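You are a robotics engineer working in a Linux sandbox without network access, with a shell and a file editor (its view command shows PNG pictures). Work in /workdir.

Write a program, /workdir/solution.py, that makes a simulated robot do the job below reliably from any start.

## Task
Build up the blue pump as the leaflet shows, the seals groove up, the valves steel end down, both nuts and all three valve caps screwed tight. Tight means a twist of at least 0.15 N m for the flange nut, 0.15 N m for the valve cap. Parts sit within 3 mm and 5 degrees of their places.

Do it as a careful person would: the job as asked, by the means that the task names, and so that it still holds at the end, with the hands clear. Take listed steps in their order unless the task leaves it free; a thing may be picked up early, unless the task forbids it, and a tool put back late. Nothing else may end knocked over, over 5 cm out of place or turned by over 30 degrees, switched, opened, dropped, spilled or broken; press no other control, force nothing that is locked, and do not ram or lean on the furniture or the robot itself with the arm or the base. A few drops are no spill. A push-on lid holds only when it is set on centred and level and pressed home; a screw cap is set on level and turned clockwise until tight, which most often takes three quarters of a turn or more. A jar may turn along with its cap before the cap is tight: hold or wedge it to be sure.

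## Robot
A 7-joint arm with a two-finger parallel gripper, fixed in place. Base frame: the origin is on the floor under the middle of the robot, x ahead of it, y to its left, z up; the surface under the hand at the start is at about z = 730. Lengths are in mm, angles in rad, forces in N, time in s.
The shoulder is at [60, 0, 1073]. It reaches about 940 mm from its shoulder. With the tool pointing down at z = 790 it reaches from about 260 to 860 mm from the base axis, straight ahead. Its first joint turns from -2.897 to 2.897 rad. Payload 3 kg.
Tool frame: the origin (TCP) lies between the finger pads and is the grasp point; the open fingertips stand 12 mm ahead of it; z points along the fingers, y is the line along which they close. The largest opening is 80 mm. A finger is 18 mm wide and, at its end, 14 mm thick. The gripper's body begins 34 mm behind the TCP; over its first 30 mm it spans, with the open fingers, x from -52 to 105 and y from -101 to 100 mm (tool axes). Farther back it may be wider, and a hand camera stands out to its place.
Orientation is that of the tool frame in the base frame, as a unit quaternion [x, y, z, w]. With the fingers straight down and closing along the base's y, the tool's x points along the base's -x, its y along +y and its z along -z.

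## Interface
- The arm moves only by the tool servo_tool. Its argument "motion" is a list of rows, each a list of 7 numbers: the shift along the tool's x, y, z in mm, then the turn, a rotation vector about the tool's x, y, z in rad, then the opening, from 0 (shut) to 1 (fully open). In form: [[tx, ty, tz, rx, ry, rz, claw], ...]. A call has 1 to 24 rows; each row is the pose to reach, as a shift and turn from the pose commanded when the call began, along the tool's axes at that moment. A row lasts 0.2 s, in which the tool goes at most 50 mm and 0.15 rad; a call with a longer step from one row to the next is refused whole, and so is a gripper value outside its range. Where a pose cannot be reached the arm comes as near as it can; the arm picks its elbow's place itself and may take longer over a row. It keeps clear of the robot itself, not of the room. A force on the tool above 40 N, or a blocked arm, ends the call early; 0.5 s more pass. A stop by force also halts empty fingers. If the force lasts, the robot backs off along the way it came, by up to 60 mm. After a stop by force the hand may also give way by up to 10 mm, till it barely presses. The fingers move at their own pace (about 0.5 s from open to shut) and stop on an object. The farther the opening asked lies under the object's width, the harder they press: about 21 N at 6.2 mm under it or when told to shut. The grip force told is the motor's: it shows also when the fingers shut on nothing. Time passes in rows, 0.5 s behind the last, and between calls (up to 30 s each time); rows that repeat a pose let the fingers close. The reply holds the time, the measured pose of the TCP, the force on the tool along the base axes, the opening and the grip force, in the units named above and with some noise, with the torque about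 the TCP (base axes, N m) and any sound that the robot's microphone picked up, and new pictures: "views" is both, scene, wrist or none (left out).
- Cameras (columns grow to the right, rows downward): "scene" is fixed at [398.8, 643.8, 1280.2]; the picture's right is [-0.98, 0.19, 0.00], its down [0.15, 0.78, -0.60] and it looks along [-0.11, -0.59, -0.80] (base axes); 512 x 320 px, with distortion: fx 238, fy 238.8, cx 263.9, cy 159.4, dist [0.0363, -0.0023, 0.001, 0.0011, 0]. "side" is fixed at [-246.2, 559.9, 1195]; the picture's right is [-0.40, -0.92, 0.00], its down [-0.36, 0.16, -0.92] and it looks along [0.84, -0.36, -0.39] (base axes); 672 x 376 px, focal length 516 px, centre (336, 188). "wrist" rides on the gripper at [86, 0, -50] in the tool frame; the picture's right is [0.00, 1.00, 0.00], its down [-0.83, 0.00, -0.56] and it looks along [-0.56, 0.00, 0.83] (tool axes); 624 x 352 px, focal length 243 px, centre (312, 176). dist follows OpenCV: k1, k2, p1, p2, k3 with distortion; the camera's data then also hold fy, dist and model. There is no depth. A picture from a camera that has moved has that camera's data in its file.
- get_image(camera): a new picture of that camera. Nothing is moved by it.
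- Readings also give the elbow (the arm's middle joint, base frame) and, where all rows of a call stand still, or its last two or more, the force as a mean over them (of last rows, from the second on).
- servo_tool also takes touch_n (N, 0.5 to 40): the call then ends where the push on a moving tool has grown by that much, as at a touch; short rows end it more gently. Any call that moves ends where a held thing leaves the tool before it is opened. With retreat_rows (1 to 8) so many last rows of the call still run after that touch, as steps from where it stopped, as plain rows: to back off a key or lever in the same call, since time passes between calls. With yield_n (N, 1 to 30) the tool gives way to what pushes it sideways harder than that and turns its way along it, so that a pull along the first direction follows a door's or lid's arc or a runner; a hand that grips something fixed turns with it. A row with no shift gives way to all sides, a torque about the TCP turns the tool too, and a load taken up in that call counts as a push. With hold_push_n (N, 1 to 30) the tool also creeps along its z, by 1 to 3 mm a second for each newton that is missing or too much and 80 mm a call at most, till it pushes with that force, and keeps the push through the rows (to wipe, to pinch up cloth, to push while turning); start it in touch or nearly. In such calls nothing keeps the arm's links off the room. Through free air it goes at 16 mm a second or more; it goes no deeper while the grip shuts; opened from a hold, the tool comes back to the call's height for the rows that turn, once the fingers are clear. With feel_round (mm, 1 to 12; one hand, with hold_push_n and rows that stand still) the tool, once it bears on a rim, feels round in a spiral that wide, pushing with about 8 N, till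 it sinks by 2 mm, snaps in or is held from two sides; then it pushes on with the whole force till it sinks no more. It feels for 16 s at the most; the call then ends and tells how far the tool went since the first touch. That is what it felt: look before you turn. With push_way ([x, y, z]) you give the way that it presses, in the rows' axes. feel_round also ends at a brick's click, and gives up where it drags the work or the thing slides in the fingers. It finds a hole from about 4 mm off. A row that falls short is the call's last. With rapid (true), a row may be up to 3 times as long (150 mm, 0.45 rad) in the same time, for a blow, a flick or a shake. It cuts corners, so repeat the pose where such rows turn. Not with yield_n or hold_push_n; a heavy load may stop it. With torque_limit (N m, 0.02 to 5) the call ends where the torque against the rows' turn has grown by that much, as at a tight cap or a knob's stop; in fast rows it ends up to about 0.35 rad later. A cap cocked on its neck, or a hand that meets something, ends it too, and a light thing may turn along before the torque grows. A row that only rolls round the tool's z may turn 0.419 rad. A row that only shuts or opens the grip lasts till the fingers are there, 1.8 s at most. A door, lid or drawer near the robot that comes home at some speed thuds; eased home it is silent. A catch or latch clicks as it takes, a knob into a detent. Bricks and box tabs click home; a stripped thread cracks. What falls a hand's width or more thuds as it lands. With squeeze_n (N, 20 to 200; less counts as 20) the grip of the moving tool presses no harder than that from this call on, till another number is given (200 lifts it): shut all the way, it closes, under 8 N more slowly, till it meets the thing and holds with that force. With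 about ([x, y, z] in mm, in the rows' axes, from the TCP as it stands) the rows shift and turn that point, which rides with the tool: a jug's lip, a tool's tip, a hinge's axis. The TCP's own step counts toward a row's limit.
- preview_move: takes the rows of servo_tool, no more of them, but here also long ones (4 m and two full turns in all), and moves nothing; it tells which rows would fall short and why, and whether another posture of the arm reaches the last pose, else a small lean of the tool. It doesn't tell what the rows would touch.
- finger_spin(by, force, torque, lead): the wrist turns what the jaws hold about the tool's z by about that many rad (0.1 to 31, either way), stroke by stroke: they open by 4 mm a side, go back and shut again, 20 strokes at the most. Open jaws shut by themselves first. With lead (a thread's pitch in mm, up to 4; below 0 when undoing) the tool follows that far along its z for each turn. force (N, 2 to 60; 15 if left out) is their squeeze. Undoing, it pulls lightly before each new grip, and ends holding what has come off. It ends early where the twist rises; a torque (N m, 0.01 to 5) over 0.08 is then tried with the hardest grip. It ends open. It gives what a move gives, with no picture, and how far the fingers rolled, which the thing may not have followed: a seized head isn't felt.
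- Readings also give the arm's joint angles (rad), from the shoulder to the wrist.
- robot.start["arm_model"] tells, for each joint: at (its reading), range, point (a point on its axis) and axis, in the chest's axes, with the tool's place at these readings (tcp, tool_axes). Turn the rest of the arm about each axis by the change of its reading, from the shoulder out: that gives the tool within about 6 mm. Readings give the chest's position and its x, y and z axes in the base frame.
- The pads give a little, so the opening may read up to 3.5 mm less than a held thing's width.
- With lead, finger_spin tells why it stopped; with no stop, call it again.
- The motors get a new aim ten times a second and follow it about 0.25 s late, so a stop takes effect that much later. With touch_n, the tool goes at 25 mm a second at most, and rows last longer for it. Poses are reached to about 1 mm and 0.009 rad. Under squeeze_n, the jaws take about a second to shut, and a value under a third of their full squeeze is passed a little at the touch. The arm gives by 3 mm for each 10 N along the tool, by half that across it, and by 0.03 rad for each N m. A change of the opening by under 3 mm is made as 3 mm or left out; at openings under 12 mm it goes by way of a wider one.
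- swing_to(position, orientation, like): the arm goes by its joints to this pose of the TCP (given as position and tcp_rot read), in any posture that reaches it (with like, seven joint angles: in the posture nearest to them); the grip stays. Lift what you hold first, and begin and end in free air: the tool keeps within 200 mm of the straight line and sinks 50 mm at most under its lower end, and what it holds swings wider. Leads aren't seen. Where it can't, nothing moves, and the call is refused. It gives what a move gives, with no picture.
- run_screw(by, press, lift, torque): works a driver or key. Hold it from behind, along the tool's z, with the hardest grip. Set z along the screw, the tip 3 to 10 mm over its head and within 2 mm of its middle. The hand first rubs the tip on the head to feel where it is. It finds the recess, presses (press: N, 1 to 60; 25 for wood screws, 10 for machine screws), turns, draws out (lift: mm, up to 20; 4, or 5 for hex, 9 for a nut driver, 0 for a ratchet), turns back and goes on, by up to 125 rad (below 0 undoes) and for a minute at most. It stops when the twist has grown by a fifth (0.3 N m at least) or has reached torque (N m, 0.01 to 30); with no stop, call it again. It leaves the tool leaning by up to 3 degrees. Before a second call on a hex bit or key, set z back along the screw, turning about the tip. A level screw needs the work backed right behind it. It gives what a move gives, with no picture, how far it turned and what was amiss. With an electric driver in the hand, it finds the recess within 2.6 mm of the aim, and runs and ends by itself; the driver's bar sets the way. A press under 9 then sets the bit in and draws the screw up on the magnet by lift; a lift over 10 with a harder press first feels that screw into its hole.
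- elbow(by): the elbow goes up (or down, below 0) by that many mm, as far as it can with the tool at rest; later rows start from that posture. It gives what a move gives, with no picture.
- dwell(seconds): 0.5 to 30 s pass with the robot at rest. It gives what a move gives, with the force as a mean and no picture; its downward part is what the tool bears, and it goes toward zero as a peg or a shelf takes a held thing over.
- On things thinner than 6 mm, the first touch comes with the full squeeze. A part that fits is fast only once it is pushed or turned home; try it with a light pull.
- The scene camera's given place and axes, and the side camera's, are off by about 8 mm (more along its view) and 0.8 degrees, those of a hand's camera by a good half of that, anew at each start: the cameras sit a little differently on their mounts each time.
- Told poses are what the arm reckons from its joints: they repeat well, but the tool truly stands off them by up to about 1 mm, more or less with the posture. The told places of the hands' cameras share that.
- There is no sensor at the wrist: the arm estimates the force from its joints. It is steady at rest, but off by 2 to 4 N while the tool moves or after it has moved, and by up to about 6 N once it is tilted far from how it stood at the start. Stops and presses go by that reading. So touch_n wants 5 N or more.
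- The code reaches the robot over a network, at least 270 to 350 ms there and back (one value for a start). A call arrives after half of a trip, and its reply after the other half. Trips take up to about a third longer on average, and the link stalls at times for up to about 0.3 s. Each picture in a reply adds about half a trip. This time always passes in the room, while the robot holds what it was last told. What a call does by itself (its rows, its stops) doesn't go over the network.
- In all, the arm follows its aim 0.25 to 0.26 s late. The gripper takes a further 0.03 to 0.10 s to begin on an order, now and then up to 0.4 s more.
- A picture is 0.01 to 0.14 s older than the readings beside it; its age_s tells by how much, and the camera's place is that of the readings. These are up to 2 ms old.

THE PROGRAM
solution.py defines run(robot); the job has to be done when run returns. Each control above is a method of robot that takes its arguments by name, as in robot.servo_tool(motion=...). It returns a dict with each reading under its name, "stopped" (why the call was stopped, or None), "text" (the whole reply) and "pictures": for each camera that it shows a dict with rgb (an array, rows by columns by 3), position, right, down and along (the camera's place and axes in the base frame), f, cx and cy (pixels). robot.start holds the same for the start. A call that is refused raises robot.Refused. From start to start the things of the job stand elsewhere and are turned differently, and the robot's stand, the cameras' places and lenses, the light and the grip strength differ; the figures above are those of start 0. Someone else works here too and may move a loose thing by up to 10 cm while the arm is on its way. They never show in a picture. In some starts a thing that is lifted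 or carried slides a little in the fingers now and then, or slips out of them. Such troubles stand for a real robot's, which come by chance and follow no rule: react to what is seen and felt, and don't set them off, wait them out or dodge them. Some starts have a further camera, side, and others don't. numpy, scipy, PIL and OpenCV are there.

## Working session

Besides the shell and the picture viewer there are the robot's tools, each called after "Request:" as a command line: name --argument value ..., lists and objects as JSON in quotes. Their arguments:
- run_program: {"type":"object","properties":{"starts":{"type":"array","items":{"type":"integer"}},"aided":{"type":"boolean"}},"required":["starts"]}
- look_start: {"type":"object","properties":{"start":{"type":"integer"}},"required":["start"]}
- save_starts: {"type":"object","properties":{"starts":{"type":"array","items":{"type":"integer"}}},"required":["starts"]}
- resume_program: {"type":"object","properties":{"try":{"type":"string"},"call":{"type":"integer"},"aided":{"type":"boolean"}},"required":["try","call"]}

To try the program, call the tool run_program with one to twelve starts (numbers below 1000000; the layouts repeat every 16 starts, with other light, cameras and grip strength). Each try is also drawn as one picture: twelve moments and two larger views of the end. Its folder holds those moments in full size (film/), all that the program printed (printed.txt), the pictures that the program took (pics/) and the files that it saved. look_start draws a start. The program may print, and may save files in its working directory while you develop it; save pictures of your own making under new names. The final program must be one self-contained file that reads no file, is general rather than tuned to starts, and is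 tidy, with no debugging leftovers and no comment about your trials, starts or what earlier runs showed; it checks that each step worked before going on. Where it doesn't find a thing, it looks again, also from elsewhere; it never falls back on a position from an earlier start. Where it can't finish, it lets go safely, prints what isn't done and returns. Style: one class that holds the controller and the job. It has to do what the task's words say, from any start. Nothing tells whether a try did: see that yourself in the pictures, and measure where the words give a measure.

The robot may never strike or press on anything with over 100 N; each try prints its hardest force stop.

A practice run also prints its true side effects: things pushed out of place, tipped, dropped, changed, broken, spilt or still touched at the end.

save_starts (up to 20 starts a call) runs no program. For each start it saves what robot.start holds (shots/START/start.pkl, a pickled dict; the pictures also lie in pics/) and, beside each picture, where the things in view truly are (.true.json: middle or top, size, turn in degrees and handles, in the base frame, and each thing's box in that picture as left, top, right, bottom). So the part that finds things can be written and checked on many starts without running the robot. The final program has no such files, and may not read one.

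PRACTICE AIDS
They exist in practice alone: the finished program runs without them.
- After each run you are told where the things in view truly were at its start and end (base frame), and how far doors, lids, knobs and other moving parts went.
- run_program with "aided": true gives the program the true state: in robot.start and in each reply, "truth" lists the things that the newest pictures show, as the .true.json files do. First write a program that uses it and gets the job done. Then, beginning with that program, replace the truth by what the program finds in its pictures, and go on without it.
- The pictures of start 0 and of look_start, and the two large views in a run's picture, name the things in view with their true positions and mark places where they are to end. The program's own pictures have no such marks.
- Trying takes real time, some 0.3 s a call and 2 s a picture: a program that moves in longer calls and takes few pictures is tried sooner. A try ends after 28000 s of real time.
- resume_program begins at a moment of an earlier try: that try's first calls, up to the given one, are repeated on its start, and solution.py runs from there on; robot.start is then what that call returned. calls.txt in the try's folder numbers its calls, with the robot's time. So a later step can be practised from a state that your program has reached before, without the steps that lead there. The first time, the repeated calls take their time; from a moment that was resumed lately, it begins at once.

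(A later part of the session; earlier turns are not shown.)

```bash
cd /workdir; cat src/a_head.py src/b_arm.py
```

```text
"""Builds up the blue triplex pump: dowels, retainers, seals, head, nuts, valves and caps."""
import math
from types import SimpleNamespace

import cv2
import numpy as np
from scipy import ndimage
from scipy.spatial.transform import Rotation

# Lengths in mm, angles in rad. Heights are in the base frame.
BENCH = 730.0
PLATE = BENCH + 64               # the pump's face, which carries the plungers and the studs
PLUNGER_TOP = PLATE + 28
STUD_TOP = PLATE + 63
HEAD_HEIGHT = 49.0
HEAD_TOP = PLATE + HEAD_HEIGHT
VALVE_FOOT = 5.5                 # how high the valve's steel end reaches
PLUNGERS = (-50.0, 0.0, 50.0)    # places along the pump, from its middle
STUDS = (-92.0, 92.0)
TRAVEL = STUD_TOP + 48           # the TCP's height on the way, clear of the studs
FINGERTIP = 12.0                 # how far the fingertips stand ahead of the TCP
SHOULDER = np.array([60.0, 0.0, 1073.0])
REACH = (220, 703)               # between which distances from the shoulder the wrist moves freely
UP = np.array([0.0, 0.0, 1.0])
LEVEL = np.zeros(3)
MOUNT_SLACK = np.array([8, 8, 12, 0.015, 0.015, 0.015, 0.004])    # how far the hand camera's data may be off


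def kind_of_part(name, rings, bore, flats, grip, looks):
    """`rings` gives radius and height from the foot to the top. `grip` gives the TCP's height above the foot and
    the opening that the jaws read when they hold it. `looks` gives, against the mat, the ranges of the lightness
    and the warmth of its rim and of the lightness of its middle."""
    kind = SimpleNamespace(name=name, rings=rings, radius=rings[0][0], height=rings[-1][1], bore=bore, flats=flats,
                           grip_height=grip[0], grip_width=grip[1], looks=np.array(looks), big=name == 'head', tilt=0.0)
    kind.upright, kind.middle = kind, kind.height / 2
    return kind


DOWEL = kind_of_part('dowel', ((7.5, 0), (7.5, 12)), 5.3, 0, (14, 14), ((-0.7, 0.4), (-0.1, 0.4), (-3, -0.5)))
RETAINER = kind_of_part('retainer', ((16, 0), (16, 10)), 9.3, 0, (14, 31), ((-0.3, 2), (0.2, 2), (-3, -0.2)))
SEAL = kind_of_part('seal', ((14, 0), (14, 8)), 9.25, 0, (13.5, 26), ((-3, -0.7), (-0.1, 0.4), (-3, -0.2)))
NUT = kind_of_part('nut', ((12, 0), (12, 2.5), (9, 14)), 5, 17, (17, 16.2), ((-0.2, 0.7), (-0.1, 0.2), (-3, -0.5)))
VALVE = kind_of_part('valve', ((8, 0), (7.9, 24)), 0, 0, (27, 14.6), ((0.55, 2), (0.15, 0.55), (0.5, 2)))
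CAP = kind_of_part('cap', ((13, 0), (13, 19)), 0, 24, (20, 23.2), ((-0.3, 2), (0.6, 2), (-0.3, 2)))
HEAD = kind_of_part('head', ((27, 0), (27, HEAD_HEIGHT)), 0, 0, (41, 47.2), ())
LYING_HEAD = kind_of_part('head', HEAD.rings, 0, 0, (45, 49.3), ())
FLIPPED_HEAD = kind_of_part('head', HEAD.rings, 0, 0, (41, 39.2), ())
JET = kind_of_part('stray jet', ((7, 0), (9, 7), (9, 13), (6, 20)), 0, 0, (0, 0), ((-0.3, 2), (0.6, 2), (-0.5, 2)))
UNKNOWN = kind_of_part('unknown thing', ((17, 0), (17, 26)), 0, 0, (0, 0), ())


def middle_height(kind, tilt):
    """How high the middle of a part is when it touches the bench at this tilt."""
    return max(radius * math.sin(tilt) - (z - kind.height / 2) * math.cos(tilt) for radius, z in kind.rings)


def fallen(upright, *states):
    """The ways in which a part may lie after a fall, each given as tilt and grip width. A quarter turn takes each
    to the one before, its `then`. The yaw of a fallen thing is where its top points. The jaws take it `shift` off
    its middle, so that it hangs low after the turn and does not drop."""
    kinds = [upright]
    for degrees, width in states:
        tilt = math.radians(degrees)
        middle = middle_height(upright, tilt)
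        kinds.append(SimpleNamespace(
            name=upright.name, upright=upright, tilt=tilt, then=kinds[-1], middle=middle,
            radius=math.hypot(upright.radius, upright.height / 2 * math.sin(tilt)),
            height=middle + middle_height(upright, math.pi - tilt), flats=0, big=False, grip_height=16.3,
            grip_width=width, shift=3.5 * (degrees == 180)))
    return kinds[1:]


FALLEN = (*fallen(DOWEL, (90, 14)), *fallen(RETAINER, (90, 31)), *fallen(SEAL, (90, 26), (180, 26)),
          *fallen(NUT, (108, 20.5), (180, 20.5)), *fallen(VALVE, (90, 14.6), (180, 14.6)),
          *fallen(CAP, (90, 23.2), (180, 23.2)))
SMALL = (DOWEL, RETAINER, SEAL, NUT, VALVE, CAP)
TURNING = (0.9, -0.5)            # the pitches of the hand between which a fallen part is turned

# The drums of a part, each as radius, lower and upper end; and its bores at the foot and at the top.
SHAPES = {'dowel': ([(7.5, 0, 12)], (5.3, 5.3)),
          'retainer': ([(16, 0, 10)], (9.3, 9.3)),
          'seal': ([(14, 0, 8)], (9.25, 9.25)),
          'nut': ([(12, 0, 2.2), (8.5, 3, 13.5)], (5, 5)),
          'valve': ([(8, 0, VALVE_FOOT), (7.9, VALVE_FOOT, 24)], (3.8, 0)),
          'cap': ([(10, 0, 4.5), (13, 4.5, 7), (12, 7, 18.5)], (8.3, 0))}

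# What tells the ends of a part apart: the tone (lightness or warmth) that is higher on one ring than on another,
# by how much at least, and the two rings, each as radius and height.
MARKS = {'seal': (0, 0.2, (10, 8), (11.5, 8)), 'valve': (2, 0.0, (7.9, 21.5), (8, 2.7))}


def leaflet_step(kind, places, rim, release, seat, probe=0.0, push=8):
    """The part's foot meets `rim` where it is off its place, is let go at `release` and ends at `seat`.
    The fingertips, `probe` apart, then press on its top with the force `push`."""
    return SimpleNamespace(kind=kind, places=places, rim=rim, release=release, seat=seat, probe=probe, push=push)


STEPS = (leaflet_step(DOWEL, STUDS, STUD_TOP, PLATE + 22, PLATE, 12),
         leaflet_step(RETAINER, PLUNGERS, PLUNGER_TOP, PLATE + 10, PLATE, 20.5),
         leaflet_step(SEAL, PLUNGERS, PLUNGER_TOP, PLATE + 13, PLATE + RETAINER.height, 20.5, 13),
         leaflet_step(HEAD, (0.0,), STUD_TOP, PLATE, PLATE, 28, 15),
         leaflet_step(NUT, STUDS, STUD_TOP, STUD_TOP - 9, HEAD_TOP, 12),
         leaflet_step(VALVE, PLUNGERS, HEAD_TOP - 7, HEAD_TOP - 13, HEAD_TOP - 16),
         leaflet_step(CAP, PLUNGERS, HEAD_TOP + 8, HEAD_TOP - 4, HEAD_TOP - 4.5))
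TIPPING = 0.75                   # the roll at which the head nearly balances on the rim of its foot
THREAD_PITCH = 1.5
FLAT = math.pi / 3               # from one flat of a hexagon to the next
TIGHT = (0.3, 0.18)              # the twist that is asked for, and the least that will do, in N m
SEATED = 2.2                     # how high a part that is home may feel
SEARCH = ((0, 0), (1.3, 0), (-1.3, 0), (2.6, 0), (-2.6, 0), (0, 1), (0, -1), (3.9, 0), (-3.9, 0))    # tool x, y


def turn(vector):
    return Rotation.from_rotvec(vector).as_matrix()


def heading(angle):
    return np.array([math.cos(angle), math.sin(angle), 0.0])


def bearing(position):
    """The direction in which the arm points to reach a place."""
    return math.atan2(position[1] - SHOULDER[1], position[0] - SHOULDER[0])


def wrap(angle):
    return (angle + math.pi) % (2 * math.pi) - math.pi


def at_height(position, z):
    return np.array([position[0], position[1], z], float)


def ramp(value, low, high):
    return np.clip((value - low) / (high - low), 0, 1)


def blur(image, sigma):
    """A wide Gaussian blur, worked out at a quarter of the size."""
    small = cv2.resize(image, None, fx=0.25, fy=0.25, interpolation=cv2.INTER_AREA)
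    return cv2.resize(cv2.GaussianBlur(small, (0, 0), sigma / 4), image.shape[1::-1])


def disc(radius):
    size = 2 * round(radius) + 1
    return cv2.getStructuringElement(cv2.MORPH_ELLIPSE, (size, size))


def box(half_x, half_y, low, high):
    return np.array([(x, y, z) for x in (-half_x, half_x) for y in (-half_y, half_y) for z in (low, high)], float)


def post(y, radius, low, high):
    return np.vstack([arc((0, y, z), radius, 10)[:, :3] for z in (low, high)])


def tool_axes(yaw, lean=LEVEL):
    """Fingers down and the hand camera looking toward `yaw`; `lean` rolls and pitches the hand from there."""
    return turn(yaw * UP) @ turn(lean) @ np.diag([-1.0, 1.0, -1.0])


def pitched(angle):
    """The lean that lifts the hand camera and tips its view down, toward the vertical."""
    return np.array([0.0, angle, 0.0])


def stretch(position, axes):
    """The distance from the shoulder to the wrist at this pose; 719 with the arm straight."""
    last_joint = position - 207 * axes[:, 2] - SHOULDER
    axial = last_joint @ axes[:, 2]
    return math.hypot(math.sqrt(last_joint @ last_joint - axial ** 2) - 88, axial)


def wrist_overbend(position, axes):
    """By how much a hand that leans away from the robot takes the wrist past straight, where it may flip over."""
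    straight = max(0, math.dist(position[:2], SHOULDER[:2]) - 360) / 800
    return max(0, axes[:, 2] @ heading(bearing(position)) - straight)


def wrist_points(position, axes):
    """Points on the underside of the wrist and the forearm at this pose."""
    last_joint = position - 207 * axes[:, 2]
    aside = np.cross(axes[:, 2], SHOULDER - last_joint)
    aside /= np.linalg.norm(aside)
    wrist = last_joint + 88 * np.cross(aside, axes[:, 2])
    inward = (SHOULDER - wrist) / np.linalg.norm(SHOULDER - wrist)
    a, b = np.meshgrid(np.arange(-120, 121, 12), np.arange(-36, 160, 12))
    return wrist + a.reshape(-1, 1) * aside + b.reshape(-1, 1) * inward - 58 * UP


def hand_points(opening):
    """Points on the fingers, the gripper's body, its camera and the wrist, in the tool frame."""
    def sheet(xs, ys, zs, spacing=6):
        spans = [np.linspace(*span, 1 + math.ceil((span[1] - span[0]) / spacing)) for span in (xs, ys, zs)]
        return np.stack(np.meshgrid(*spans), -1).reshape(-1, 3)

    finger = np.vstack([sheet((-9, 9), (opening / 2, opening / 2 + thick), (z, z), 5)
                        for thick, z in ((14, 12), (18, 2), (22, -8), (26, -18))])
    return np.vstack([
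        finger, finger * [1, -1, 1], sheet((-22, 22), (-102, 102), (-34, -34)),
        sheet((-32, 32), (-60, 60), (-45, -45), 8), sheet((-26, 26), (-102, 102), (-115, -55), 30),
        sheet((-52, -30), (-15, 15), (-43, -43)), sheet((76, 110), (-15, 15), (-45, -45)),
        sheet((-52, 110), (-15, 15), (-84, -72), 15), *[arc((0, 0, z), 50, 16)[:, :3] for z in (-120, -170, -220)]])


def segment(a, b, count):
    """Points and tangents along a straight edge."""
    a, b = np.array(a, float), np.array(b, float)
    along = (np.arange(count)[:, None] + 0.5) / count
    return np.hstack([a + (b - a) * along, np.tile((b - a) / np.linalg.norm(b - a), (count, 1))])


def arc(centre, radius, count, middle=0.0, sweep=2 * math.pi):
    """Points and tangents along a level arc."""
    a = middle + sweep * ((np.arange(count) + 0.5) / count - 0.5)
    x, y, zero = np.cos(a), np.sin(a), np.zeros(count)
    return np.hstack([np.array(centre) + radius * np.stack([x, y, zero], 1), np.stack([-y, x, zero], 1)])


def flanks(centre, radius, low, high, count, eye):
    """The two outline edges of an upright cylinder, as seen from `eye`."""
    toward = eye[:2] - centre
    facing = math.atan2(toward[1], toward[0])
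    aside = math.acos(min(1.0, radius / np.linalg.norm(toward)))
    feet = [centre + radius * heading(facing + side)[:2] for side in (-aside, aside)]
    return np.vstack([segment((*foot, low), (*foot, high), count) for foot in feet])


def slab(half_x, half_y, low, high, eye, spacing=5.0):
    """The outline of a flat box: its lower edges on the sides that face `eye`, else its upper ones."""
    corners = [(half_x, -half_y), (half_x, half_y), (-half_x, half_y), (-half_x, -half_y)]
    facing = [eye[0] > half_x, eye[1] > half_y, eye[0] < -half_x, eye[1] < -half_y]
    edges = []
    for a, b, near in zip(corners, corners[1:] + corners[:1], facing):
        z = low if near else high
        edges.append(segment((*a, z), (*b, z), int(math.dist(a, b) / spacing)))
    return np.vstack(edges)


def unhidden(edges, eye, half_x, half_y, z):
    """Drops the edge points that a level rectangle at height z hides from `eye`."""
    share = (z - edges[:, 2]) / (eye[2] - edges[:, 2])
    crossing = edges[:, :2] + share[:, None] * (eye[:2] - edges[:, :2])
    return edges[(share <= 0) | (abs(crossing[:, 0]) > half_x) | (abs(crossing[:, 1]) > half_y)]


def pump_edges(eye):
    """Edges of the bare pump; x across it, y along it, z above the bench."""
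    base = unhidden(unhidden(slab(52, 112, 2, 6.7, eye), eye, 27, 109, 58), eye, 39, 88, 37)
    plungers = [arc((0, y, 90.6), 9, 24) for y in PLUNGERS]
    studs = [flanks(np.array([0, y]), 4.8, 71, 121, 10, eye) for y in STUDS]
    return np.vstack([base, slab(24.15, 106.1, 51.6, 63.9, eye), *plungers, *studs])


def head_edges(eye, bores=(12, 5.4)):
    """Edges on top of the head, in the same axes."""
    bosses = [arc((0, y, HEAD_HEIGHT), radius, 24) for y in PLUNGERS for radius in (20, bores[0])]
    ears = [arc((0, y, HEAD_HEIGHT), radius, 16) for y in STUDS for radius in (12.5, bores[1])]
    return np.vstack(bosses + ears)


def flipped_edges(eye):
    """Edges of the head upside down."""
    return head_edges(eye, (17, 8.4)) - [0, 0, 0.9, 0, 0, 0]


def lying_edges(eye):
    """Edges of the head on its side, its top toward x."""
    rims = [arc((0, y, z), radius, 9, math.pi, 2.2) for z in (0, HEAD_HEIGHT)
            for places, radius in ((PLUNGERS, 20), (STUDS, 12.5)) for y in places]
    webs = [segment((x, side * y, 2), (x, side * y, 30), 5) for side in (-1, 1)
            for x, y in ((-9, 17.9), (-9, 32.1), (-9, 67.9), (-9, 83.3), (0, 104.5))]
    tube = [segment((-20, -60, z), (-20, 60, z), 24) for z in (33, 43)]
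    edges, tipped = np.vstack(rims + webs + tube), turn([0, math.radians(85), 0])
    return np.hstack([(edges[:, :3] - HEAD_HEIGHT / 2 * UP) @ tipped.T + 23 * UP, edges[:, 3:] @ tipped.T])


def upright_pattern(across, along):
    """Weights that answer to the pale rings on top of the head."""
    boss, ear = [np.min([np.hypot(across, along - at) for at in places], 0) for places in (PLUNGERS, STUDS)]
    rings, holes, around = [zone / zone.sum() for zone in (
        (abs(boss - 16) < 4) | (abs(ear - 9) < 3.5), ear < 4.5,
        (abs(boss - 30) < 5) & (abs(across) > 25) | (abs(ear - 19) < 5) & (abs(along) > 78))]
    return rings - 0.3 * holes - 0.7 * around


def flipped_pattern(across, along):
    """Weights that answer to the thin rings of the head's foot."""
    boss, ear = [np.min([np.hypot(across, along - at) for at in places], 0) for places in (PLUNGERS, STUDS)]
    rings, beside = [zone / zone.sum() for zone in (
        (abs(boss - 18.2) < 1.8) | (abs(ear - 10.2) < 2),
        (abs(abs(boss - 18.2) - 4.5) < 1.5) & (abs(across) > 8) | (ear < 6.5))]
    return rings - beside


def lying_pattern(across, along):
    """Weights that answer to the outline of the head on its side."""
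    body, sides, ends = [zone / zone.sum() for zone in (
        (abs(across) < 22) & (abs(along) < 102), (abs(abs(across) - 33) < 6) & (abs(along) < 102),
        (abs(across) < 22) & (abs(abs(along) - 112) < 6))]
    return body - 0.5 * sides - 0.3 * ends


def hexagon(flats, z, start=0.0):
    corners = [at_height(flats / math.sqrt(3) * heading(start + k * FLAT), z) for k in range(7)]
    return np.vstack([segment(a, b, 7)[1:-1] for a, b in zip(corners, corners[1:])])


def part_edges(kind, eye):
    """Edges of an upright small part, from the middle of its foot."""
    top, facing = kind.rings[-1][0], math.atan2(eye[1], eye[0])
    edges = [hexagon(kind.flats, kind.height - 1.2) if kind.flats else arc((0, 0, kind.height - 0.6), top, 28)]
    if kind is not CAP:
        edges.append(arc((0, 0, VALVE_FOOT if kind is VALVE else 0.7), kind.radius, 14, facing, 2.8))
    if kind.bore:
        edges.append(arc((0, 0, kind.height - 0.4), kind.bore, 20))
    if not kind.flats and np.hypot(*eye[:2]) > 0.3 * eye[2]:
        edges.append(flanks(np.zeros(2), kind.radius, kind.height / 4, kind.height - 1, 3, eye))
    return np.vstack(edges)


def drum_edges(kind, eye):
    """All edges of a small part, in its own frame; a hexagon lies on a flat."""
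    part = kind.upright
    drums, bores = SHAPES[part.name]
    edges = [arc((0, 0, z), bore, 16) for bore, z in zip(bores, (0, part.height)) if bore]
    for radius, low, high in drums:
        if 2 * radius != part.flats:
            edges.append(arc((0, 0, low), radius, 24))
            if high - low > 5:
                edges += [arc((0, 0, high), radius, 24),
                          flanks(np.zeros(2), radius, low, high, round((high - low) / 2), eye)]
        elif not kind.tilt:
            edges.append(hexagon(part.flats, high))
        elif kind.tilt < math.pi:
            corners = [part.flats / math.sqrt(3) * heading((k + 0.5) * FLAT) for k in range(6)]
            edges += [hexagon(part.flats, high, FLAT / 2), *[segment(c + low * UP, c + high * UP, 4) for c in corners]]
    return np.vstack(edges)


def fallen_edges(kind, eye, edges=None):
    """The edges that `eye` sees of a small part as it lies, from the spot under its middle, its top toward x.
    `edges`, in the part's own frame, narrows the choice."""
    axes = turn([0, kind.tilt, 0])
    foot = kind.middle * UP - kind.upright.height / 2 * axes[:, 2]
    eye = (eye - foot) @ axes
    edges = drum_edges(kind, eye) if edges is None else edges
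    way = eye - edges[:, None, :3]
    rays = edges[:, None, :3] + np.arange(1, 30)[:, None] * way / np.linalg.norm(way, axis=2, keepdims=True)
    out, up = np.hypot(rays[..., 0], rays[..., 1]), rays[..., 2]
    hidden = [(out < radius - 0.3) & (up > low) & (up < high) for radius, low, high in SHAPES[kind.name][0]]
    edges = edges[~np.any(hidden, (0, 2))]
    return np.hstack([foot + edges[:, :3] @ axes.T, edges[:, 3:] @ axes.T])


def pump_solids():
    """Convex bodies that make up the bare pump."""
    return [box(52, 112, 0, 7), box(40, 92, 0, 48), box(25, 107, 0, 64), box(12, 122, 0, 45),
            *[post(y, 9.5, 64, 92) for y in PLUNGERS], *[post(y, 5.5, 64, 127) for y in STUDS]]


def head_solids(foot):
    return [box(25, 77, foot, foot + HEAD_HEIGHT), *[post(y, 13.5, foot, foot + HEAD_HEIGHT) for y in STUDS],
            box(9, 92, foot, foot + HEAD_HEIGHT)]


def solids_of(kind):
    """Convex bodies that make up a loose thing."""
    if kind.big:
        return head_solids(0) if kind is HEAD else [box(26, 106, 0, HEAD_HEIGHT)]
    return [post(0, kind.radius + 1, 0, kind.height)]
class PumpBuilder:
    """Moves the arm, reads the pictures and does the job."""

    def __init__(self, robot):
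        self.robot = robot
        self.note(robot.start)
        self.opening = self.width
        self.mount = np.zeros(7)     # the hand camera's error: shift, turn, focal length
        self.pump = None             # middle of the pump's foot
        self.back = None             # direction from the bench's front to its back
        self.mat = None              # colour of the mat
        self.bench = None            # grid over the bench, for the three maps that follow
        self.tape = None             # where the yellow lines run
        self.bare = None             # where nothing big stands on the mat
        self.fixed = None            # how tall the big things are
        self.things = []             # the loose things on the bench
        self.surveys = 0
        self.passed_over = []        # places at which a thing was taken for no part, once for each time
        self.failed = []             # grips that did not work
        self.to_do = [(step, along) for step in STEPS for along in step.places]
        self.held = None
        self.head_on = False

    # ------------------------------------------------------------------ arm

    def note(self, reply):
        """Keeps the readings of a reply. Yaw is unwrapped to the range that the last joint allows."""
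        self.stopped = reply.get('stopped') or ('out of reach' if 'out of reach' in reply.get('text', '') else '')
        self.position = np.array(reply['position'], float)
        self.axes = Rotation.from_quat(reply['tcp_rot']).as_matrix()
        self.width = reply['gripper_width']
        self.squeeze = reply['grasp_force']
        self.force = np.array(reply['wrist_force'], float)
        self.joints = reply['joint angles']
        pointing = self.axes[:, 2]
        tip = np.cross(-UP, pointing)
        tip *= math.acos(np.clip(-pointing[2], -1, 1)) / max(np.linalg.norm(tip), 1e-9)
        looking = -(turn(-tip) @ self.axes)[:, 0]
        self.yaw = self.unwrap(math.atan2(looking[1], looking[0]), self.position)
        self.lean = tip @ turn(self.yaw * UP)
        return reply

    @staticmethod
    def unwrap(yaw, position):
        middle = bearing(position) + 0.79
        return middle + wrap(yaw - middle)

    def rows(self, poses, origin):
        """Poses in the base frame as rows of a call that begins at the pose `origin`."""
        position, axes = origin
        return [[*map(float, axes.T @ (p - position)), *map(float, Rotation.from_matrix(axes.T @ r).as_rotvec()),
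                 float(np.clip(self.opening / 80, 0, 1))] for p, r in poses]

    def follow(self, poses, **options):
        """Runs through the poses. Tells whether it got to the last one without a stop."""
        origin = self.position, self.axes
        for first in range(0, len(poses), 20):
            chunk = poses[first:first + 20]
            self.note(self.robot.servo_tool(motion=self.rows(chunk, origin), views='none', **options))
            if self.stopped:
                return False
            origin = chunk[-1]
        return True

    @staticmethod
    def line(start, end, step):
        """Poses between two stations, each given as position, yaw and lean. The lean does not swing round with the
        yaw, since that may flip the wrist over."""
        (p0, yaw0, lean0), (p1, yaw1, lean1) = start, end
        tip0, tip1 = turn(yaw0 * UP) @ lean0, turn(yaw1 * UP) @ lean1
        swing = abs(yaw1 - yaw0) + np.linalg.norm(tip1 - tip0)
        count = max(1, math.ceil(np.linalg.norm(p1 - p0) / step), math.ceil(swing / 0.135))
        return [(p0 + (p1 - p0) * t, turn(tip0 + (tip1 - tip0) * t) @ tool_axes(yaw0 + (yaw1 - yaw0) * t))
                for t in np.arange(1, count + 1) / count]

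    def go(self, position, yaw, lean=LEVEL, step=45.0, **options):
        """A straight move. It carries on where the robot stops it for a grip that has gone slack, or for a
        posture out of which the arm is still working its way."""
        end = np.array(position, float), self.unwrap(yaw, position), lean
        for _ in range(12):
            before = self.position
            self.follow(self.line((self.position, self.yaw, self.lean), end, step), **options)
            if not ('left the tool' in self.stopped or 'reach' in self.stopped and math.dist(before, self.position) > 4):
                break
        return not self.stopped

    def to_height(self, z, step, **options):
        return self.go(at_height(self.position, z), self.yaw, self.lean, step, **options)

    def lower(self, z, push=7):
        """Goes down to this height, or onto what is in the way. A touch counts once it repeats."""
        for _ in range(6):
            before = self.position[2]
            self.to_height(z, 2, touch_n=push)
            DBG('   lower', self.position[2] - z, bool(self.stopped), self.force)
            if not z + 1 < self.position[2] < before - 1:
                return

    def settle(self, position, yaw, lean=LEVEL, tolerance=0.45):
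        """Works off the small error that a move leaves."""
        axes = tool_axes(yaw, lean)
        for _ in range(5):
            off = position - self.position
            twist = Rotation.from_matrix(axes @ self.axes.T).as_rotvec()
            if np.linalg.norm(off[:2]) < tolerance and abs(off[2]) < 0.8 and np.linalg.norm(twist) < 0.009:
                return
            gain = min(0.7, 30 / np.linalg.norm(off), 0.1 / max(np.linalg.norm(twist), 1e-9))
            self.follow([(self.position + gain * off, turn(gain * twist) @ self.axes)])

    def stay(self, rows, **options):
        return self.follow([(self.position, self.axes)] * rows, **options)

    def jaws(self, opening):
        self.opening = opening
        self.stay(3)
```

```bash
cd /workdir; cat src/c_cam.py src/e_plan.py src/dev.py
```

```text
    # -------------------------------------------------------------- cameras

    def snap(self):
        """A picture from the hand camera, taken at rest."""
        picture = self.robot.get_image(camera='wrist')['pictures']['wrist']
        left, _, right = np.linalg.svd(np.stack([picture[k] for k in ('right', 'down', 'along')], 1))
        view = SimpleNamespace(
            rgb=np.asarray(picture['rgb']), eye=np.array(picture['position'], float), axes=left @ right,
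            f=picture['f'], centre=np.array([picture['cx'], picture['cy']]) - 0.5)
        view.clear = self.finger_mask(view)
        return view

    def camera(self, view, mount=None):
        """The camera's true place and its 3 x 4 projection matrix."""
        mount = self.mount if mount is None else mount
        eye = view.eye + view.axes @ mount[:3]
        f = view.f * (1 + mount[6])
        lens = np.array([[f, 0, view.centre[0]], [0, f, view.centre[1]], [0, 0, 1]])
        matrix = lens @ (view.axes @ turn(mount[3:6])).T
        return eye, np.hstack([matrix, -matrix @ eye[:, None]])

    def project(self, view, points, mount=None):
        matrix = self.camera(view, mount)[1]
        image = points @ matrix[:, :3].T + matrix[:, 3]
        return image[..., :2] / np.maximum(image[..., 2:], 1.0)

    def finger_mask(self, view):
        """1 where the fingers do not cover the picture."""
        mask = np.ones(view.rgb.shape[:2], np.uint8)
        slack = 1.5 if self.mount.any() else 8.0
        for side in (-1, 1):
            corners = [(x, side * (self.width / 2 + y), z)
                       for x in (-10 - slack, 10 + slack)
                       for y, z in ((-slack, 12 + slack), (15 + slack, 12 + slack), (28 + slack, -18),
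                                    (-slack, -40), (30 + slack, -40))]
            pixels = self.project(view, self.position + np.array(corners) @ self.axes.T)
            cv2.fillConvexPoly(mask, cv2.convexHull(np.round(pixels).astype(np.int32)), 0)
        return mask

    def grid(self, centre, half_across, half_along, cell, back=None):
        """A level grid round `centre`: rows run toward the bench's back, columns to its left."""
        back = heading(self.back if back is None else back)
        left = np.cross(UP, back)
        rows, columns = round(half_across / cell), round(half_along / cell)
        return SimpleNamespace(origin=at_height(centre, 0) - cell * (rows * back + columns * left), cell=cell,
                               down=cell * back, right=cell * left, shape=(2 * rows + 1, 2 * columns + 1))

    @staticmethod
    def place_of(grid, row, column):
        return grid.origin + row * grid.down + column * grid.right

    @staticmethod
    def cell_of(grid, points):
        offset = (points - grid.origin) / grid.cell ** 2
        return offset @ grid.down, offset @ grid.right

    def homography(self, view, grid, z):
        plane = np.vstack([np.stack([grid.right, grid.down, grid.origin + z * UP], 1), [0, 0, 1]])
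        return self.camera(view)[1] @ plane

    def flatten(self, view, image, grid, z):
        """Lays an image of this view onto the grid at height z."""
        return cv2.warpPerspective(image, self.homography(view, grid, z), grid.shape[::-1],
                                   flags=cv2.INTER_LINEAR | cv2.WARP_INVERSE_MAP)

    @staticmethod
    def nearest_edges(view, pixels, normals, reach):
        """How far along its normal each pixel has to go to lie on an edge, and whether there is one."""
        if not hasattr(view, 'smooth'):
            view.smooth = cv2.GaussianBlur(view.rgb.astype(np.float32), (0, 0), 0.6)
        steps = np.arange(-reach - 1, reach + 1.01, 0.25)
        profile = 0
        for aside in (-1, 0, 1):
            spots = (pixels + aside * normals[:, ::-1] * [1, -1])[:, None] + normals[:, None] * steps[:, None]
            spots = spots.astype(np.float32)
            profile = profile + cv2.remap(view.smooth, spots[..., 0], spots[..., 1], cv2.INTER_CUBIC) / 3
        slope = np.linalg.norm(profile[:, 4:] - profile[:, :-4], axis=2)
        before, here, after, steps = slope[:, :-2], slope[:, 1:-1], slope[:, 2:], steps[3:-3]
        merit = np.where((here >= after) & (here > before), np.sqrt(here) * np.exp(-2 * (steps / reach) ** 2), 0)
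        best = np.arange(len(pixels)), merit.argmax(1)
        fine = (before[best] - after[best]) / (2 * (before[best] - 2 * here[best] + after[best]) - 1e-9)
        found = (merit[best] > 0) & (here[best] > 1.5 + 0.04 * profile.mean((1, 2)))
        return steps[best[1]] + 0.25 * np.clip(fine, -1, 1), found

    def fit(self, views, edges, pose, slack, reaches, mount_slack=None):
        """Moves a model till its edges lie on those in the views.

        `edges(eye)` gives the model's edges in its own frame. `pose` is x, y, z, tip about x and y, and yaw;
        `slack` tells how far each may be off (0 holds it). With `mount_slack` the camera is calibrated too.
        Returns the pose and the share of the edge points in sight that were matched.
        """
        start = np.concatenate([pose, self.mount])
        slack = np.concatenate([slack, np.zeros(7) if mount_slack is None else mount_slack])
        free = np.flatnonzero(slack)
        values, share = start.copy(), 0.0

        def axes_of(v):
            return turn([v[3], v[4], 0]) @ turn(v[5] * UP)

        def pixels_of(v, view, points):
            return self.project(view, v[:3] + points @ axes_of(v).T, v[6:])

        for reach in reaches:
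            matches, in_sight = [], 0
            for view in views:
                model = edges((self.camera(view, values[6:])[0] - values[:3]) @ axes_of(values))
                pixels = pixels_of(values, view, model[:, :3])
                inside = np.all((pixels > 4) & (pixels < np.array(view.clear.shape[::-1]) - 5), 1)
                inside[inside] = view.clear[tuple(np.round(pixels[inside]).astype(int).T[::-1])] > 0
                if not inside.any():
                    continue
                model, pixels = model[inside], pixels[inside]
                tangents = pixels_of(values, view, model[:, :3] + 0.1 * model[:, 3:]) - pixels
                normals = tangents[:, ::-1] * [1, -1] / np.linalg.norm(tangents, axis=1, keepdims=True)
                offsets, found = self.nearest_edges(view, pixels, normals, reach)
                matches.append((view, model[found, :3], (pixels + normals * offsets[:, None])[found], normals[found]))
                in_sight += len(model)

            def misfit(v):
                return np.concatenate([((pixels_of(v, view, points) - goal) * normal).sum(1)
                                       for view, points, goal, normal in matches])

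            if sum(len(match[1]) for match in matches) < 8:
                return start[:6], 0.0
            error = misfit(values)
            slopes = np.stack([(misfit(values + 1e-3 * slack[k] * np.eye(13)[k]) - error) / 1e-3 for k in free], 1)
            drift = (values - start)[free] / slack[free]
            change = np.zeros(len(free))
            for _ in range(12):
                weight = 1 / (1 + ((error + slopes @ change) / (0.2 * reach)) ** 2) ** 2
                change = np.linalg.solve(slopes.T @ (slopes * weight[:, None]) + np.eye(len(free)),
                                         -slopes.T @ (weight * error) - drift)
            values[free] += change * slack[free]
            share = np.sum(abs(error + slopes @ change) < 0.8) / in_sight
        self.mount = values[6:]
        return values[:6], share

    # ----------------------------------------------------------------- pump

    def pump_guesses(self):
        """Places in the scene camera's picture with something blue amid green, the likeliest first."""
        picture = self.robot.get_image(camera='scene')['pictures']['scene']
        cell = 4.0
        x, y = np.meshgrid(np.arange(-100, 950, cell), np.arange(-850, 850, cell), indexing='ij')
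        points = np.stack([x, y, np.full_like(x, BENCH + 25)], -1).reshape(-1, 3) - picture['position']
        points = points @ np.stack([picture[k] for k in ('right', 'down', 'along')], 1)
        points[:, 2] = np.maximum(points[:, 2], 0.4 * np.linalg.norm(points[:, :2], axis=1))
        lens = np.array([[picture['f'], 0, picture['cx']], [0, picture.get('fy', picture['f']), picture['cy']],
                         [0, 0, 1]], float)
        pixels = cv2.projectPoints(points, LEVEL, LEVEL, lens, np.array(picture.get('dist', [0.0] * 5), float))[0]
        flat = cv2.remap(np.asarray(picture['rgb']), pixels.reshape(*x.shape, 2).astype(np.float32), None,
                         cv2.INTER_LINEAR)
        red, green, blue = cv2.split(np.log(cv2.GaussianBlur(flat.astype(np.float32), (0, 0), 0.7) + 6))
        bluish = ramp(blue - red, 0.15, 0.45) * ramp(blue - green, 0.03, 0.18)
        greenish = ((green - red > 0.05) & (green - blue > 0.05)).astype(np.float32)
        merit = cv2.GaussianBlur(bluish, (0, 0), 45 / cell) * cv2.GaussianBlur(greenish, (0, 0), 70 / cell) ** 2
        merit[abs(np.hypot(x - SHOULDER[0], y) - 540) > 220] = 0
        guesses = []
        for _ in range(5):
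            best = np.unravel_index(merit.argmax(), merit.shape)
            guesses.append(np.array([x[best], y[best], BENCH]))
            merit[np.hypot(x - x[best], y - y[best]) < 170] = -1
        return guesses

    def spot_pump(self, view, near):
        """The pose of the best match for a pale plate between two blue flanks."""
        grid = self.grid(near, 260, 260, 2.5, back=0.0)
        flat = self.flatten(view, view.rgb, grid, PLATE - 4).astype(np.float32)
        red, green, blue = cv2.split(np.log(cv2.GaussianBlur(flat, (0, 0), 0.7) + 6))
        light, bluish = (red + green + blue) / 3, ramp(blue - red, 0, 0.4)
        greenish = ramp(green - (red + blue) / 2, 0, 0.2)
        x, y = np.meshgrid(*[np.arange(-130, 131, grid.cell)] * 2, indexing='ij')
        best = (-np.inf,)
        for yaw in np.radians(np.arange(-90, 90, 3)):
            across, along = abs(x * math.cos(yaw) + y * math.sin(yaw)), abs(y * math.cos(yaw) - x * math.sin(yaw))
            top, sides, ends = [(zone / zone.sum()).astype(np.float32) for zone in (
                (across < 23) & (along < 106), (abs(across - 31) < 5) & (along < 75),
                (across < 23) & (abs(along - 117) < 8))]
            merit = (cv2.filter2D(np.minimum(light, 5.0), -1, top - 0.7 * sides - 0.3 * ends)
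                     + cv2.filter2D(bluish, -1, 1.5 * sides - top) - cv2.filter2D(greenish, -1, top + 0.5 * sides))
            cell = np.unravel_index(merit.argmax(), merit.shape)
            if merit[cell] > best[0]:
                best = merit[cell], np.array([*self.place_of(grid, *cell)[:2], BENCH, 0, 0, yaw])
        return best[1]

    def on_bench(self, across, along, z):
        """A point given from the pump's middle: toward the bench's back, and to its left."""
        return at_height(self.pump + across * heading(self.back) + along * heading(self.back + math.pi / 2), z)

    def set_pump(self, pose):
        self.pump = pose[:3]
        self.back = wrap(pose[5] if heading(pose[5]) @ self.pump > 0 else pose[5] + math.pi)

    def look_from(self, position, yaw, pitch=0.0):
        twist = np.clip(self.unwrap(yaw, position) - bearing(position), -1.8, 2.85)
        self.go(position, bearing(position) + twist, pitched(pitch))
        return self.snap()

    def calibrate(self, views, pose):
        """Fits the pump's pose and the camera's mount, taking the views in one by one. Starts over from
        other guesses of the mount till the edges match."""
        chance = np.random.default_rng(0)
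        best = 0.0, pose, self.mount
        for attempt in range(15):
            self.mount = 0.6 * min(attempt, 1) * MOUNT_SLACK * chance.normal(size=7)
            fitted = pose
            for count in range(1, len(views) + 1):
                fitted, share = self.fit(views[:count], pump_edges, fitted, [15, 15, 0, 0, 0, 0.05], (9, 6, 4, 3),
                                         MOUNT_SLACK)
            if share > best[0]:
                best = share, fitted, self.mount
            if attempt >= 2 and best[0] > 0.7:
                break
        share, pose, self.mount = best
        DBG('calib', attempt, pose, share, self.mount)
        if share < 0.55:
            raise RuntimeError('the hand camera could not be calibrated on the pump')
        return pose

    def find_pump(self):
        """Finds the pump and, on its edges, calibrates the hand camera."""
        self.opening = 0.0
        for guess in self.pump_guesses():
            yaw = bearing(guess)
            self.mount = np.zeros(7)
            view = self.look_from(at_height(guess - 70 * heading(yaw), 1050), yaw, 0.3)
            pose, _ = self.fit([view], pump_edges, self.spot_pump(view, guess), [20, 20, 20, 0, 0, 0.1], (5, 3))
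            pose, share = self.fit([view], pump_edges, pose, [9, 9, 9, 0.02, 0.02, 0.05], (3, 2))
            DBG('guess', guess, pose, share)
            if share > 0.5:
                break
        else:
            raise RuntimeError('the pump was not found')
        pose[2:5] = BENCH, 0, 0
        self.set_pump(pose)
        views = [view]
        for turned, across, z, pitch in ((0, -40, 960, 0.4), (-0.9, 0, 930, 0.1), (0.9, 0, 930, 0.1),
                                         (1.57, 0, 940, 0.4), (2.4, 0, 930, 0.1), (3.14, 10, 940, 0.3)):
            views.append(self.look_from(self.on_bench(across, 0, z), self.back + turned, pitch))
        pose = self.calibrate(views, pose)
        self.set_pump(pose)
        self.opening = 70.0
        for turned, along, z in ((3.14, 0, 885), (1.57, 50, 885), (1.57, 50, 848), (1.57, 0, 885), (0, 0, 885),
                                 (-1.57, 0, 885), (-1.57, -50, 848), (-1.57, -50, 885)):
            views.append(self.look_from(self.on_bench(0, along, z), self.back + turned))
        pose, share = self.fit(views[1:], pump_edges, pose, [5, 5, 0, 0, 0, 0.02], (4, 3, 2, 2, 2), MOUNT_SLACK)
        self.set_pump(pose)
        DBG('calib', pose, share, self.mount)
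        return views


    # ------------------------------------------------------------- planning

    def height_map(self, without=()):
        """How tall everything on the bench is."""
        bodies = [(solid, self.pump, self.back) for solid in self.built_solids()]
        for thing in self.things:
            if not any(thing is other for other in without):
                bodies += [(solid, thing.place, thing.yaw) for solid in solids_of(thing.kind)]
        heights = np.zeros_like(self.fixed)
        for solid, place, yaw in sorted(bodies, key=lambda body: body[0][:, 2].max()):
            cells = np.stack(self.cell_of(self.bench, place + solid @ turn(yaw * UP).T)[::-1], 1)
            cv2.fillConvexPoly(heights, cv2.convexHull(np.int32(np.round(cells))), solid[:, 2].max())
        return np.maximum(heights, self.fixed)

    def grown(self, heights, margin):
        wider = cv2.dilate(heights, disc(margin / self.bench.cell))
        return wider + (wider > 0) * min(0.7 * margin, 6)

    def clears(self, heights, position, axes, points):
        points = np.vstack([position + points @ axes.T, wrist_points(position, axes)])
        cells = np.clip(np.round(self.cell_of(self.bench, points)).astype(int).T, 0, np.array(heights.shape) - 1)
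        return np.all(points[:, 2] - BENCH > heights[tuple(cells.T)])

    def choose(self, poses, opening, without=()):
        """The best of these poses, each given as position, yaw, lean and cost. None if all of them hit something."""
        heights, points = self.height_map(without), hand_points(opening)
        rooms = [(worth, self.grown(heights, margin))
                 for margin, worth in ((2, 0), (4, 6), (6, 8.5), (8, 10), (12, 11.5), (18, 12))]
        best = None
        for position, yaw, lean, cost in sorted(poses, key=lambda pose: pose[3]):
            if best and 12 - cost < best.merit:
                break
            axes, twist = tool_axes(yaw, lean), abs(self.unwrap(yaw, position) - bearing(position) - 0.79)
            reaches = [stretch(at_height(position, z), axes) for z in (position[2], TRAVEL - 20)]
            strain, cramp = max(0, reaches[0] - REACH[1]), max(0, REACH[0] - min(reaches))
            past_straight = wrist_overbend(position, axes)
            if twist > 2.62 or strain > 10 or past_straight > 0.21:
                continue
            cost += 20 * past_straight
            cost += 8 * sum(math.dist(position, grip.position) < 12 and abs(wrap(yaw - grip.yaw)) < 0.3
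                            and math.dist(lean, grip.lean) < 0.15 for grip in self.failed)
            for worth, room in rooms:
                if not self.clears(room, position, axes, points):
                    break
                merit = worth - cost - 0.5 * twist - 4 * max(0, twist - 2) - 0.7 * strain - 0.3 * cramp
                if best is None or merit > best.merit:
                    best = SimpleNamespace(position=position, yaw=yaw, lean=lean, opening=opening, merit=merit,
                                           worth=worth, cost=cost)
        return best

    def plan_grip(self, thing, without=()):
        """How to take a thing: with the hand upright if there is room and reach for that, else leaning."""
        kind = thing.kind
        opening = kind.grip_width + 13
        if kind.big:
            return self.choose([(thing.place + (kind.grip_height + higher) * UP, thing.yaw + side,
                                 np.array([roll, 0, 0]), 0.4 * higher + 25 * abs(roll) + 2 * math.ceil(abs(roll) / 0.2))
                                for side in (-math.pi / 2, math.pi / 2) for higher in ((0, 3, 6) if kind is HEAD else [0])
                                for roll in (0, -0.09, 0.09, -0.17, 0.17, -0.26, 0.26)], opening, [thing, *without])
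        if kind.tilt:
            ways = np.radians(np.arange(0, 360, 15)) if kind.tilt == math.pi else [thing.yaw]
            poses = [(thing.place + kind.grip_height * UP + kind.shift * heading(way), way + math.pi * (pitch < 0),
                      pitched(pitch), 0) for way in ways for pitch in TURNING]
            poses += [(thing.place + kind.grip_height * UP, way + side, pitched(pitch), 9 + abs(pitch))
                      for way in ways for side in (0, math.pi) for pitch in (-0.2, 0, 0.2, 0.4, 0.6)]
            return self.choose(poses, opening + 4, [thing, *without])
        opening += 3 * bool(kind.flats)
        points, poses = hand_points(opening), []
        for roll in 0.08 * np.arange(-3, 4):
            for pitch in 0.1 * np.arange(-4, 8):
                lean = np.array([roll, pitch, 0])
                lowest = max(kind.grip_height, 1.5 - (points @ tool_axes(0, lean)[2]).min())
                for height in (lowest, lowest + 3):
                    overlap = kind.height - height + FINGERTIP * math.cos(pitch) - abs(roll) * kind.grip_width / 2
                    cost = 4 * lean.any() + 6 * abs(pitch) + 25 * abs(roll) + (height - lowest) + max(0, 5 - overlap)
                    if overlap > 2.5:
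                        poses += [(thing.place + height * UP, thing.yaw + turned, lean,
                                   cost + 2 * abs(wrap(6 * turned)) * bool(kind.flats))
                                  for turned in np.radians(np.arange(0, 360, 5))]
        return self.choose(poses, opening, [thing, *without])

    @staticmethod
    def serves(grip, kind):
        """Whether this grip does for fitting an upright part, or for turning a fallen one."""
        return grip.lean[1] in TURNING if kind.tilt else not grip.lean.any()

    def hindered(self, thing):
        """How many of the parts that are due before this thing could not be taken with it on the bench."""
        due = [step.kind for step, _ in self.to_do]
        due = due[:next((k for k, kind in enumerate(due) if kind is thing.kind), 0)]
        parts = [part for part in self.things if any(part.kind is kind for kind in due)
                 and math.dist(part.place, thing.place) < thing.kind.radius + (190 if thing.kind.big else 110)]
        self.things.append(thing)
        grips = [(self.plan_grip(part), part.kind is due[0]) for part in parts]
        self.things.pop()
        return sum(1 + 2 * urgent for grip, urgent in grips if not (grip and grip.worth))

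    def ways_down(self, held, kind, place):
        """Ways to put the held thing down at this place, each as the count of its flaws, the hand's pose, and the
        thing as it is then. For a thing on its side the yaw decides how it can be taken again."""
        yaws = (-math.pi / 2, math.pi / 2) if held.kind.big else np.radians(np.arange(0, 360, 10))
        ways = []
        for choice in yaws[::3, None] if 0 < kind.tilt < math.pi else [yaws]:
            pose = self.choose([(place + held.height * UP, self.back + yaw, held.grip.lean, 0) for yaw in choice],
                               held.grip.opening)
            thing = pose and SimpleNamespace(kind=kind, place=place, yaw=pose.yaw + held.turned)
            grip = pose and self.plan_grip(thing)
            if grip:
                flaws = 2 * (not self.serves(grip, kind)) + (min(pose.worth, grip.worth) < 6) + (pose.merit < 0)
                ways.append((flaws, pose, thing))
        return ways

    def free_spot(self, held, kind):
        """Where to stand the held thing so that the upright hand can take it: the hand's pose, and the thing there."""
        free = np.uint8(self.height_map() == 0) & self.bare
        room = np.minimum(cv2.distanceTransform(free, cv2.DIST_L2, 5) * self.bench.cell, 70)
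        if held.kind.big:
            room = cv2.erode(room, np.ones((1, round(170 / self.bench.cell))))
        across, along = np.meshgrid(*[(np.arange(size) - size // 2) * self.bench.cell for size in self.bench.shape],
                                    indexing='ij')
        merit = np.where((abs(across + 60) < 145) & (abs(along) < 230) & (room > held.kind.radius + 4),
                         room + 20 - 0.03 * np.hypot(across + 100, along), 0)
        spots = []
        while merit.max() > 0 and len(spots) < 14 and all(flaws for flaws, _, _ in spots):
            cell = np.unravel_index(merit.argmax(), merit.shape)
            merit[np.hypot(across - across[cell], along - along[cell]) < 30] = 0
            place = at_height(self.place_of(self.bench, *cell), BENCH)
            ways = self.ways_down(held, kind, place) if math.dist(place[:2], SHOULDER[:2]) > 335 else []
            if ways:
                flaws, pose, thing = min(ways, key=lambda way: (way[0], -way[1].merit))
                spots.append((flaws + self.hindered(thing), pose, thing))
        if not spots:
            raise RuntimeError(f'there is no room to put the {held.kind.name} down')
        DBG('spots', [int(s[0]) for s in spots])
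        return min(spots, key=lambda spot: spot[0])[1:]

    def tipping_pose(self, held):
        """A pose of the hand, leaning away from the robot or sideways, in which the head that it holds lying stands
        on the rim of its foot. None if there is no room."""
        free = cv2.erode(np.uint8(self.height_map() == 0) & self.bare, disc(3))
        footprint = np.array([(x, y, 0) for x in range(-45, 46, 10) for y in range(-105, 106, 10)])
        lean = np.array([math.copysign(TIPPING, math.sin(held.turned)), 0, 0])
        from_rim = turn([0, -TIPPING, 0]) @ [HEAD_HEIGHT / 2, 0, held.height - 2]
        poses = []
        for across in range(-200, -40, 8):
            for along in range(-200, 201, 16):
                rim = self.on_bench(across, along, BENCH)
                for top in self.back + np.radians(np.arange(60, 301, 15)):
                    cells = np.round(self.cell_of(self.bench, rim + footprint @ turn(top * UP).T)).astype(int)
                    if math.cos(top - bearing(rim)) < 0.3 and free[tuple(cells)].all():
                        poses.append((rim + turn(top * UP) @ from_rim, top - held.turned, lean,
                                      0.01 * math.hypot(across + 130, along)))
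        return self.choose(poses, HEAD_HEIGHT + 3)

    def next_pick(self, kind):
        """The part of this kind that is easiest to take, or a thing that has to make room for one; and its grip."""
        parts = [thing for thing in self.things if thing.kind.name == kind.name]
        plans = [(grip.merit, part, grip) for part in parts for grip in [self.plan_grip(part)] if grip]
        if not any(grip.worth for _, _, grip in plans):
            for part in parts:
                for other in self.things:
                    if other is not part and other.kind.grip_width and math.dist(other.place, part.place) < 170:
                        after, grip = self.plan_grip(part, [other]), self.plan_grip(other)
                        if after and grip:
                            plans.append((min(after.merit, grip.merit) - 3, other, grip))
        return max(plans, key=lambda plan: plan[0], default=(0, None, None))[1:]


# ---- development logging ----
import pickle as _pk, time as _tm
np.set_printoptions(precision=2,suppress=True,linewidth=200)
_out=[]
_NM={'dowel':'hollow dowel','retainer':'seal retainer','seal':'cup seal','nut':'flange nut','valve':'cage valve','cap':'valve cap','head':'alloy pump head'}
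def DBG(*x):
    s=' '.join(str(np.round(v,2)) if isinstance(v,(float,np.floating)) else str(v) for v in x)
    if s: _out.append(s)
def _true(kind,near):
    T=_L.truth or []
    T=[t for t in (T['things'] if isinstance(T,dict) else T) if t['name']==_NM.get(kind.name)]
    return min(T,key=lambda t:np.linalg.norm(np.array(t['centre'])-near),default=None)
def TR(kind,near):
    t=_true(kind,near)
    return t and f"true {t['centre']} yaw {t['yaw']} tilt {t['tilt']} z {t['foot_top_z']}"
def INHAND(job,tag,site=None):
    if not _L.aided: return f'  inhand {tag} w {job.width} f {job.squeeze}'
    v=job.snap(); t=_true(job.held.kind,job.position); s=''
    if t: s=f"tool {(np.array(t['centre'])-job.position)@job.axes} tilt {t['tilt']} yaw {t['yaw']}"
    if site is not None:
        if job.head_on: pose,share=job.fit([v],head_edges,[*job.pump[:2],PLATE,0,0,job.back],[3,3,0,0,0,.01],(4,3,2,2))
        else: pose,share=job.fit([v],pump_edges,[*job.pump,0,0,job.back],[3,3,0,0,0,.01],(4,3,2,2))
        s+=f" refit {(pose[:3]-job.pump)[:2]} {np.degrees(pose[5]-job.back):.2f} {share:.2f}"
    return f'  inhand {tag} #{len(_L.calls)-1} w {job.width} f {job.squeeze} {s}'
def THINGS(job):
    s='things '+' '.join(f'{t.kind.name[:3]}({t.place[0]:.0f},{t.place[1]:.0f})'+(f'{t.score:.1f}' if getattr(t,'score',2)<1.6 else '') for t in job.things)
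    return s
def FITTED(job,kind,along):
    if not _L.aided: return ''
    job.snap(); site=job.on_bench(0,along,820)
    return f'FITTED {kind.name} {along} site {site[:2]} {TR(kind,site)} t {_L.calls[-2][2].get("time_s")}'
class _Log:
    def __init__(s,robot):
        s._r=robot; s.start=robot.start; s.Refused=robot.Refused; s.calls=[('start',{},robot.start)]
        s.truth=robot.start.get('truth'); s.aided=s.truth is not None; s.odd=set()
    def __getattr__(s,name):
        f=getattr(s._r,name)
        def g(**kw):
            try: r=f(**kw)
            except s.Refused as e:
                s.calls.append((name,kw,{'refused':str(e)})); DBG('REFUSED',name,e); raise
            s.calls.append((name,kw,s._strip(r)))
            if name=='get_image':
                s.truth=r.get('truth'); T=s.truth or []
                for t in (T['things'] if isinstance(T,dict) else T):
                    k=(t['name'],*t['centre'],t['tilt'])
                    if t['tilt']>12 and k not in s.odd: s.odd.add(k); DBG('  !! tilted',len(s.calls)-1,k)
            st=r.get('stopped') or ''
            if 'limit' in st or 'left the' in st or 'block' in st: DBG('  !!',len(s.calls)-1,r['position'],r['gripper_width'],st[:70])
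            if 'out of reach' in r.get('text',''): DBG('  !! reach',len(s.calls)-1,r['position'],r['joint angles'])
            for l in r.get('text','').split('\n'):
                if l.startswith('sound') or 'heard' in l: DBG('  !! sound',len(s.calls)-1,l[:100])
            return r
        return g
    def _strip(s,r):
        r=dict(r)
        if r.get('pictures'): r['pictures']={c:{k:v for k,v in p.items() if k!='rgb'} for c,p in r['pictures'].items()}
        return r
    def save(s):
        s.calls[0]=('start',{},s._strip(s.start))
        _pk.dump(s.calls,open('log.pkl','wb')); open('out.txt','w').write('\n'.join(_out)+'\n')
_run=run
def run(robot):
    global _L
    _L=_Log(robot); _out.clear(); t=_tm.time()
    try: _run(_L)
    finally: DBG('wall',_tm.time()-t,'cpu',_tm.process_time()); _L.save()
```

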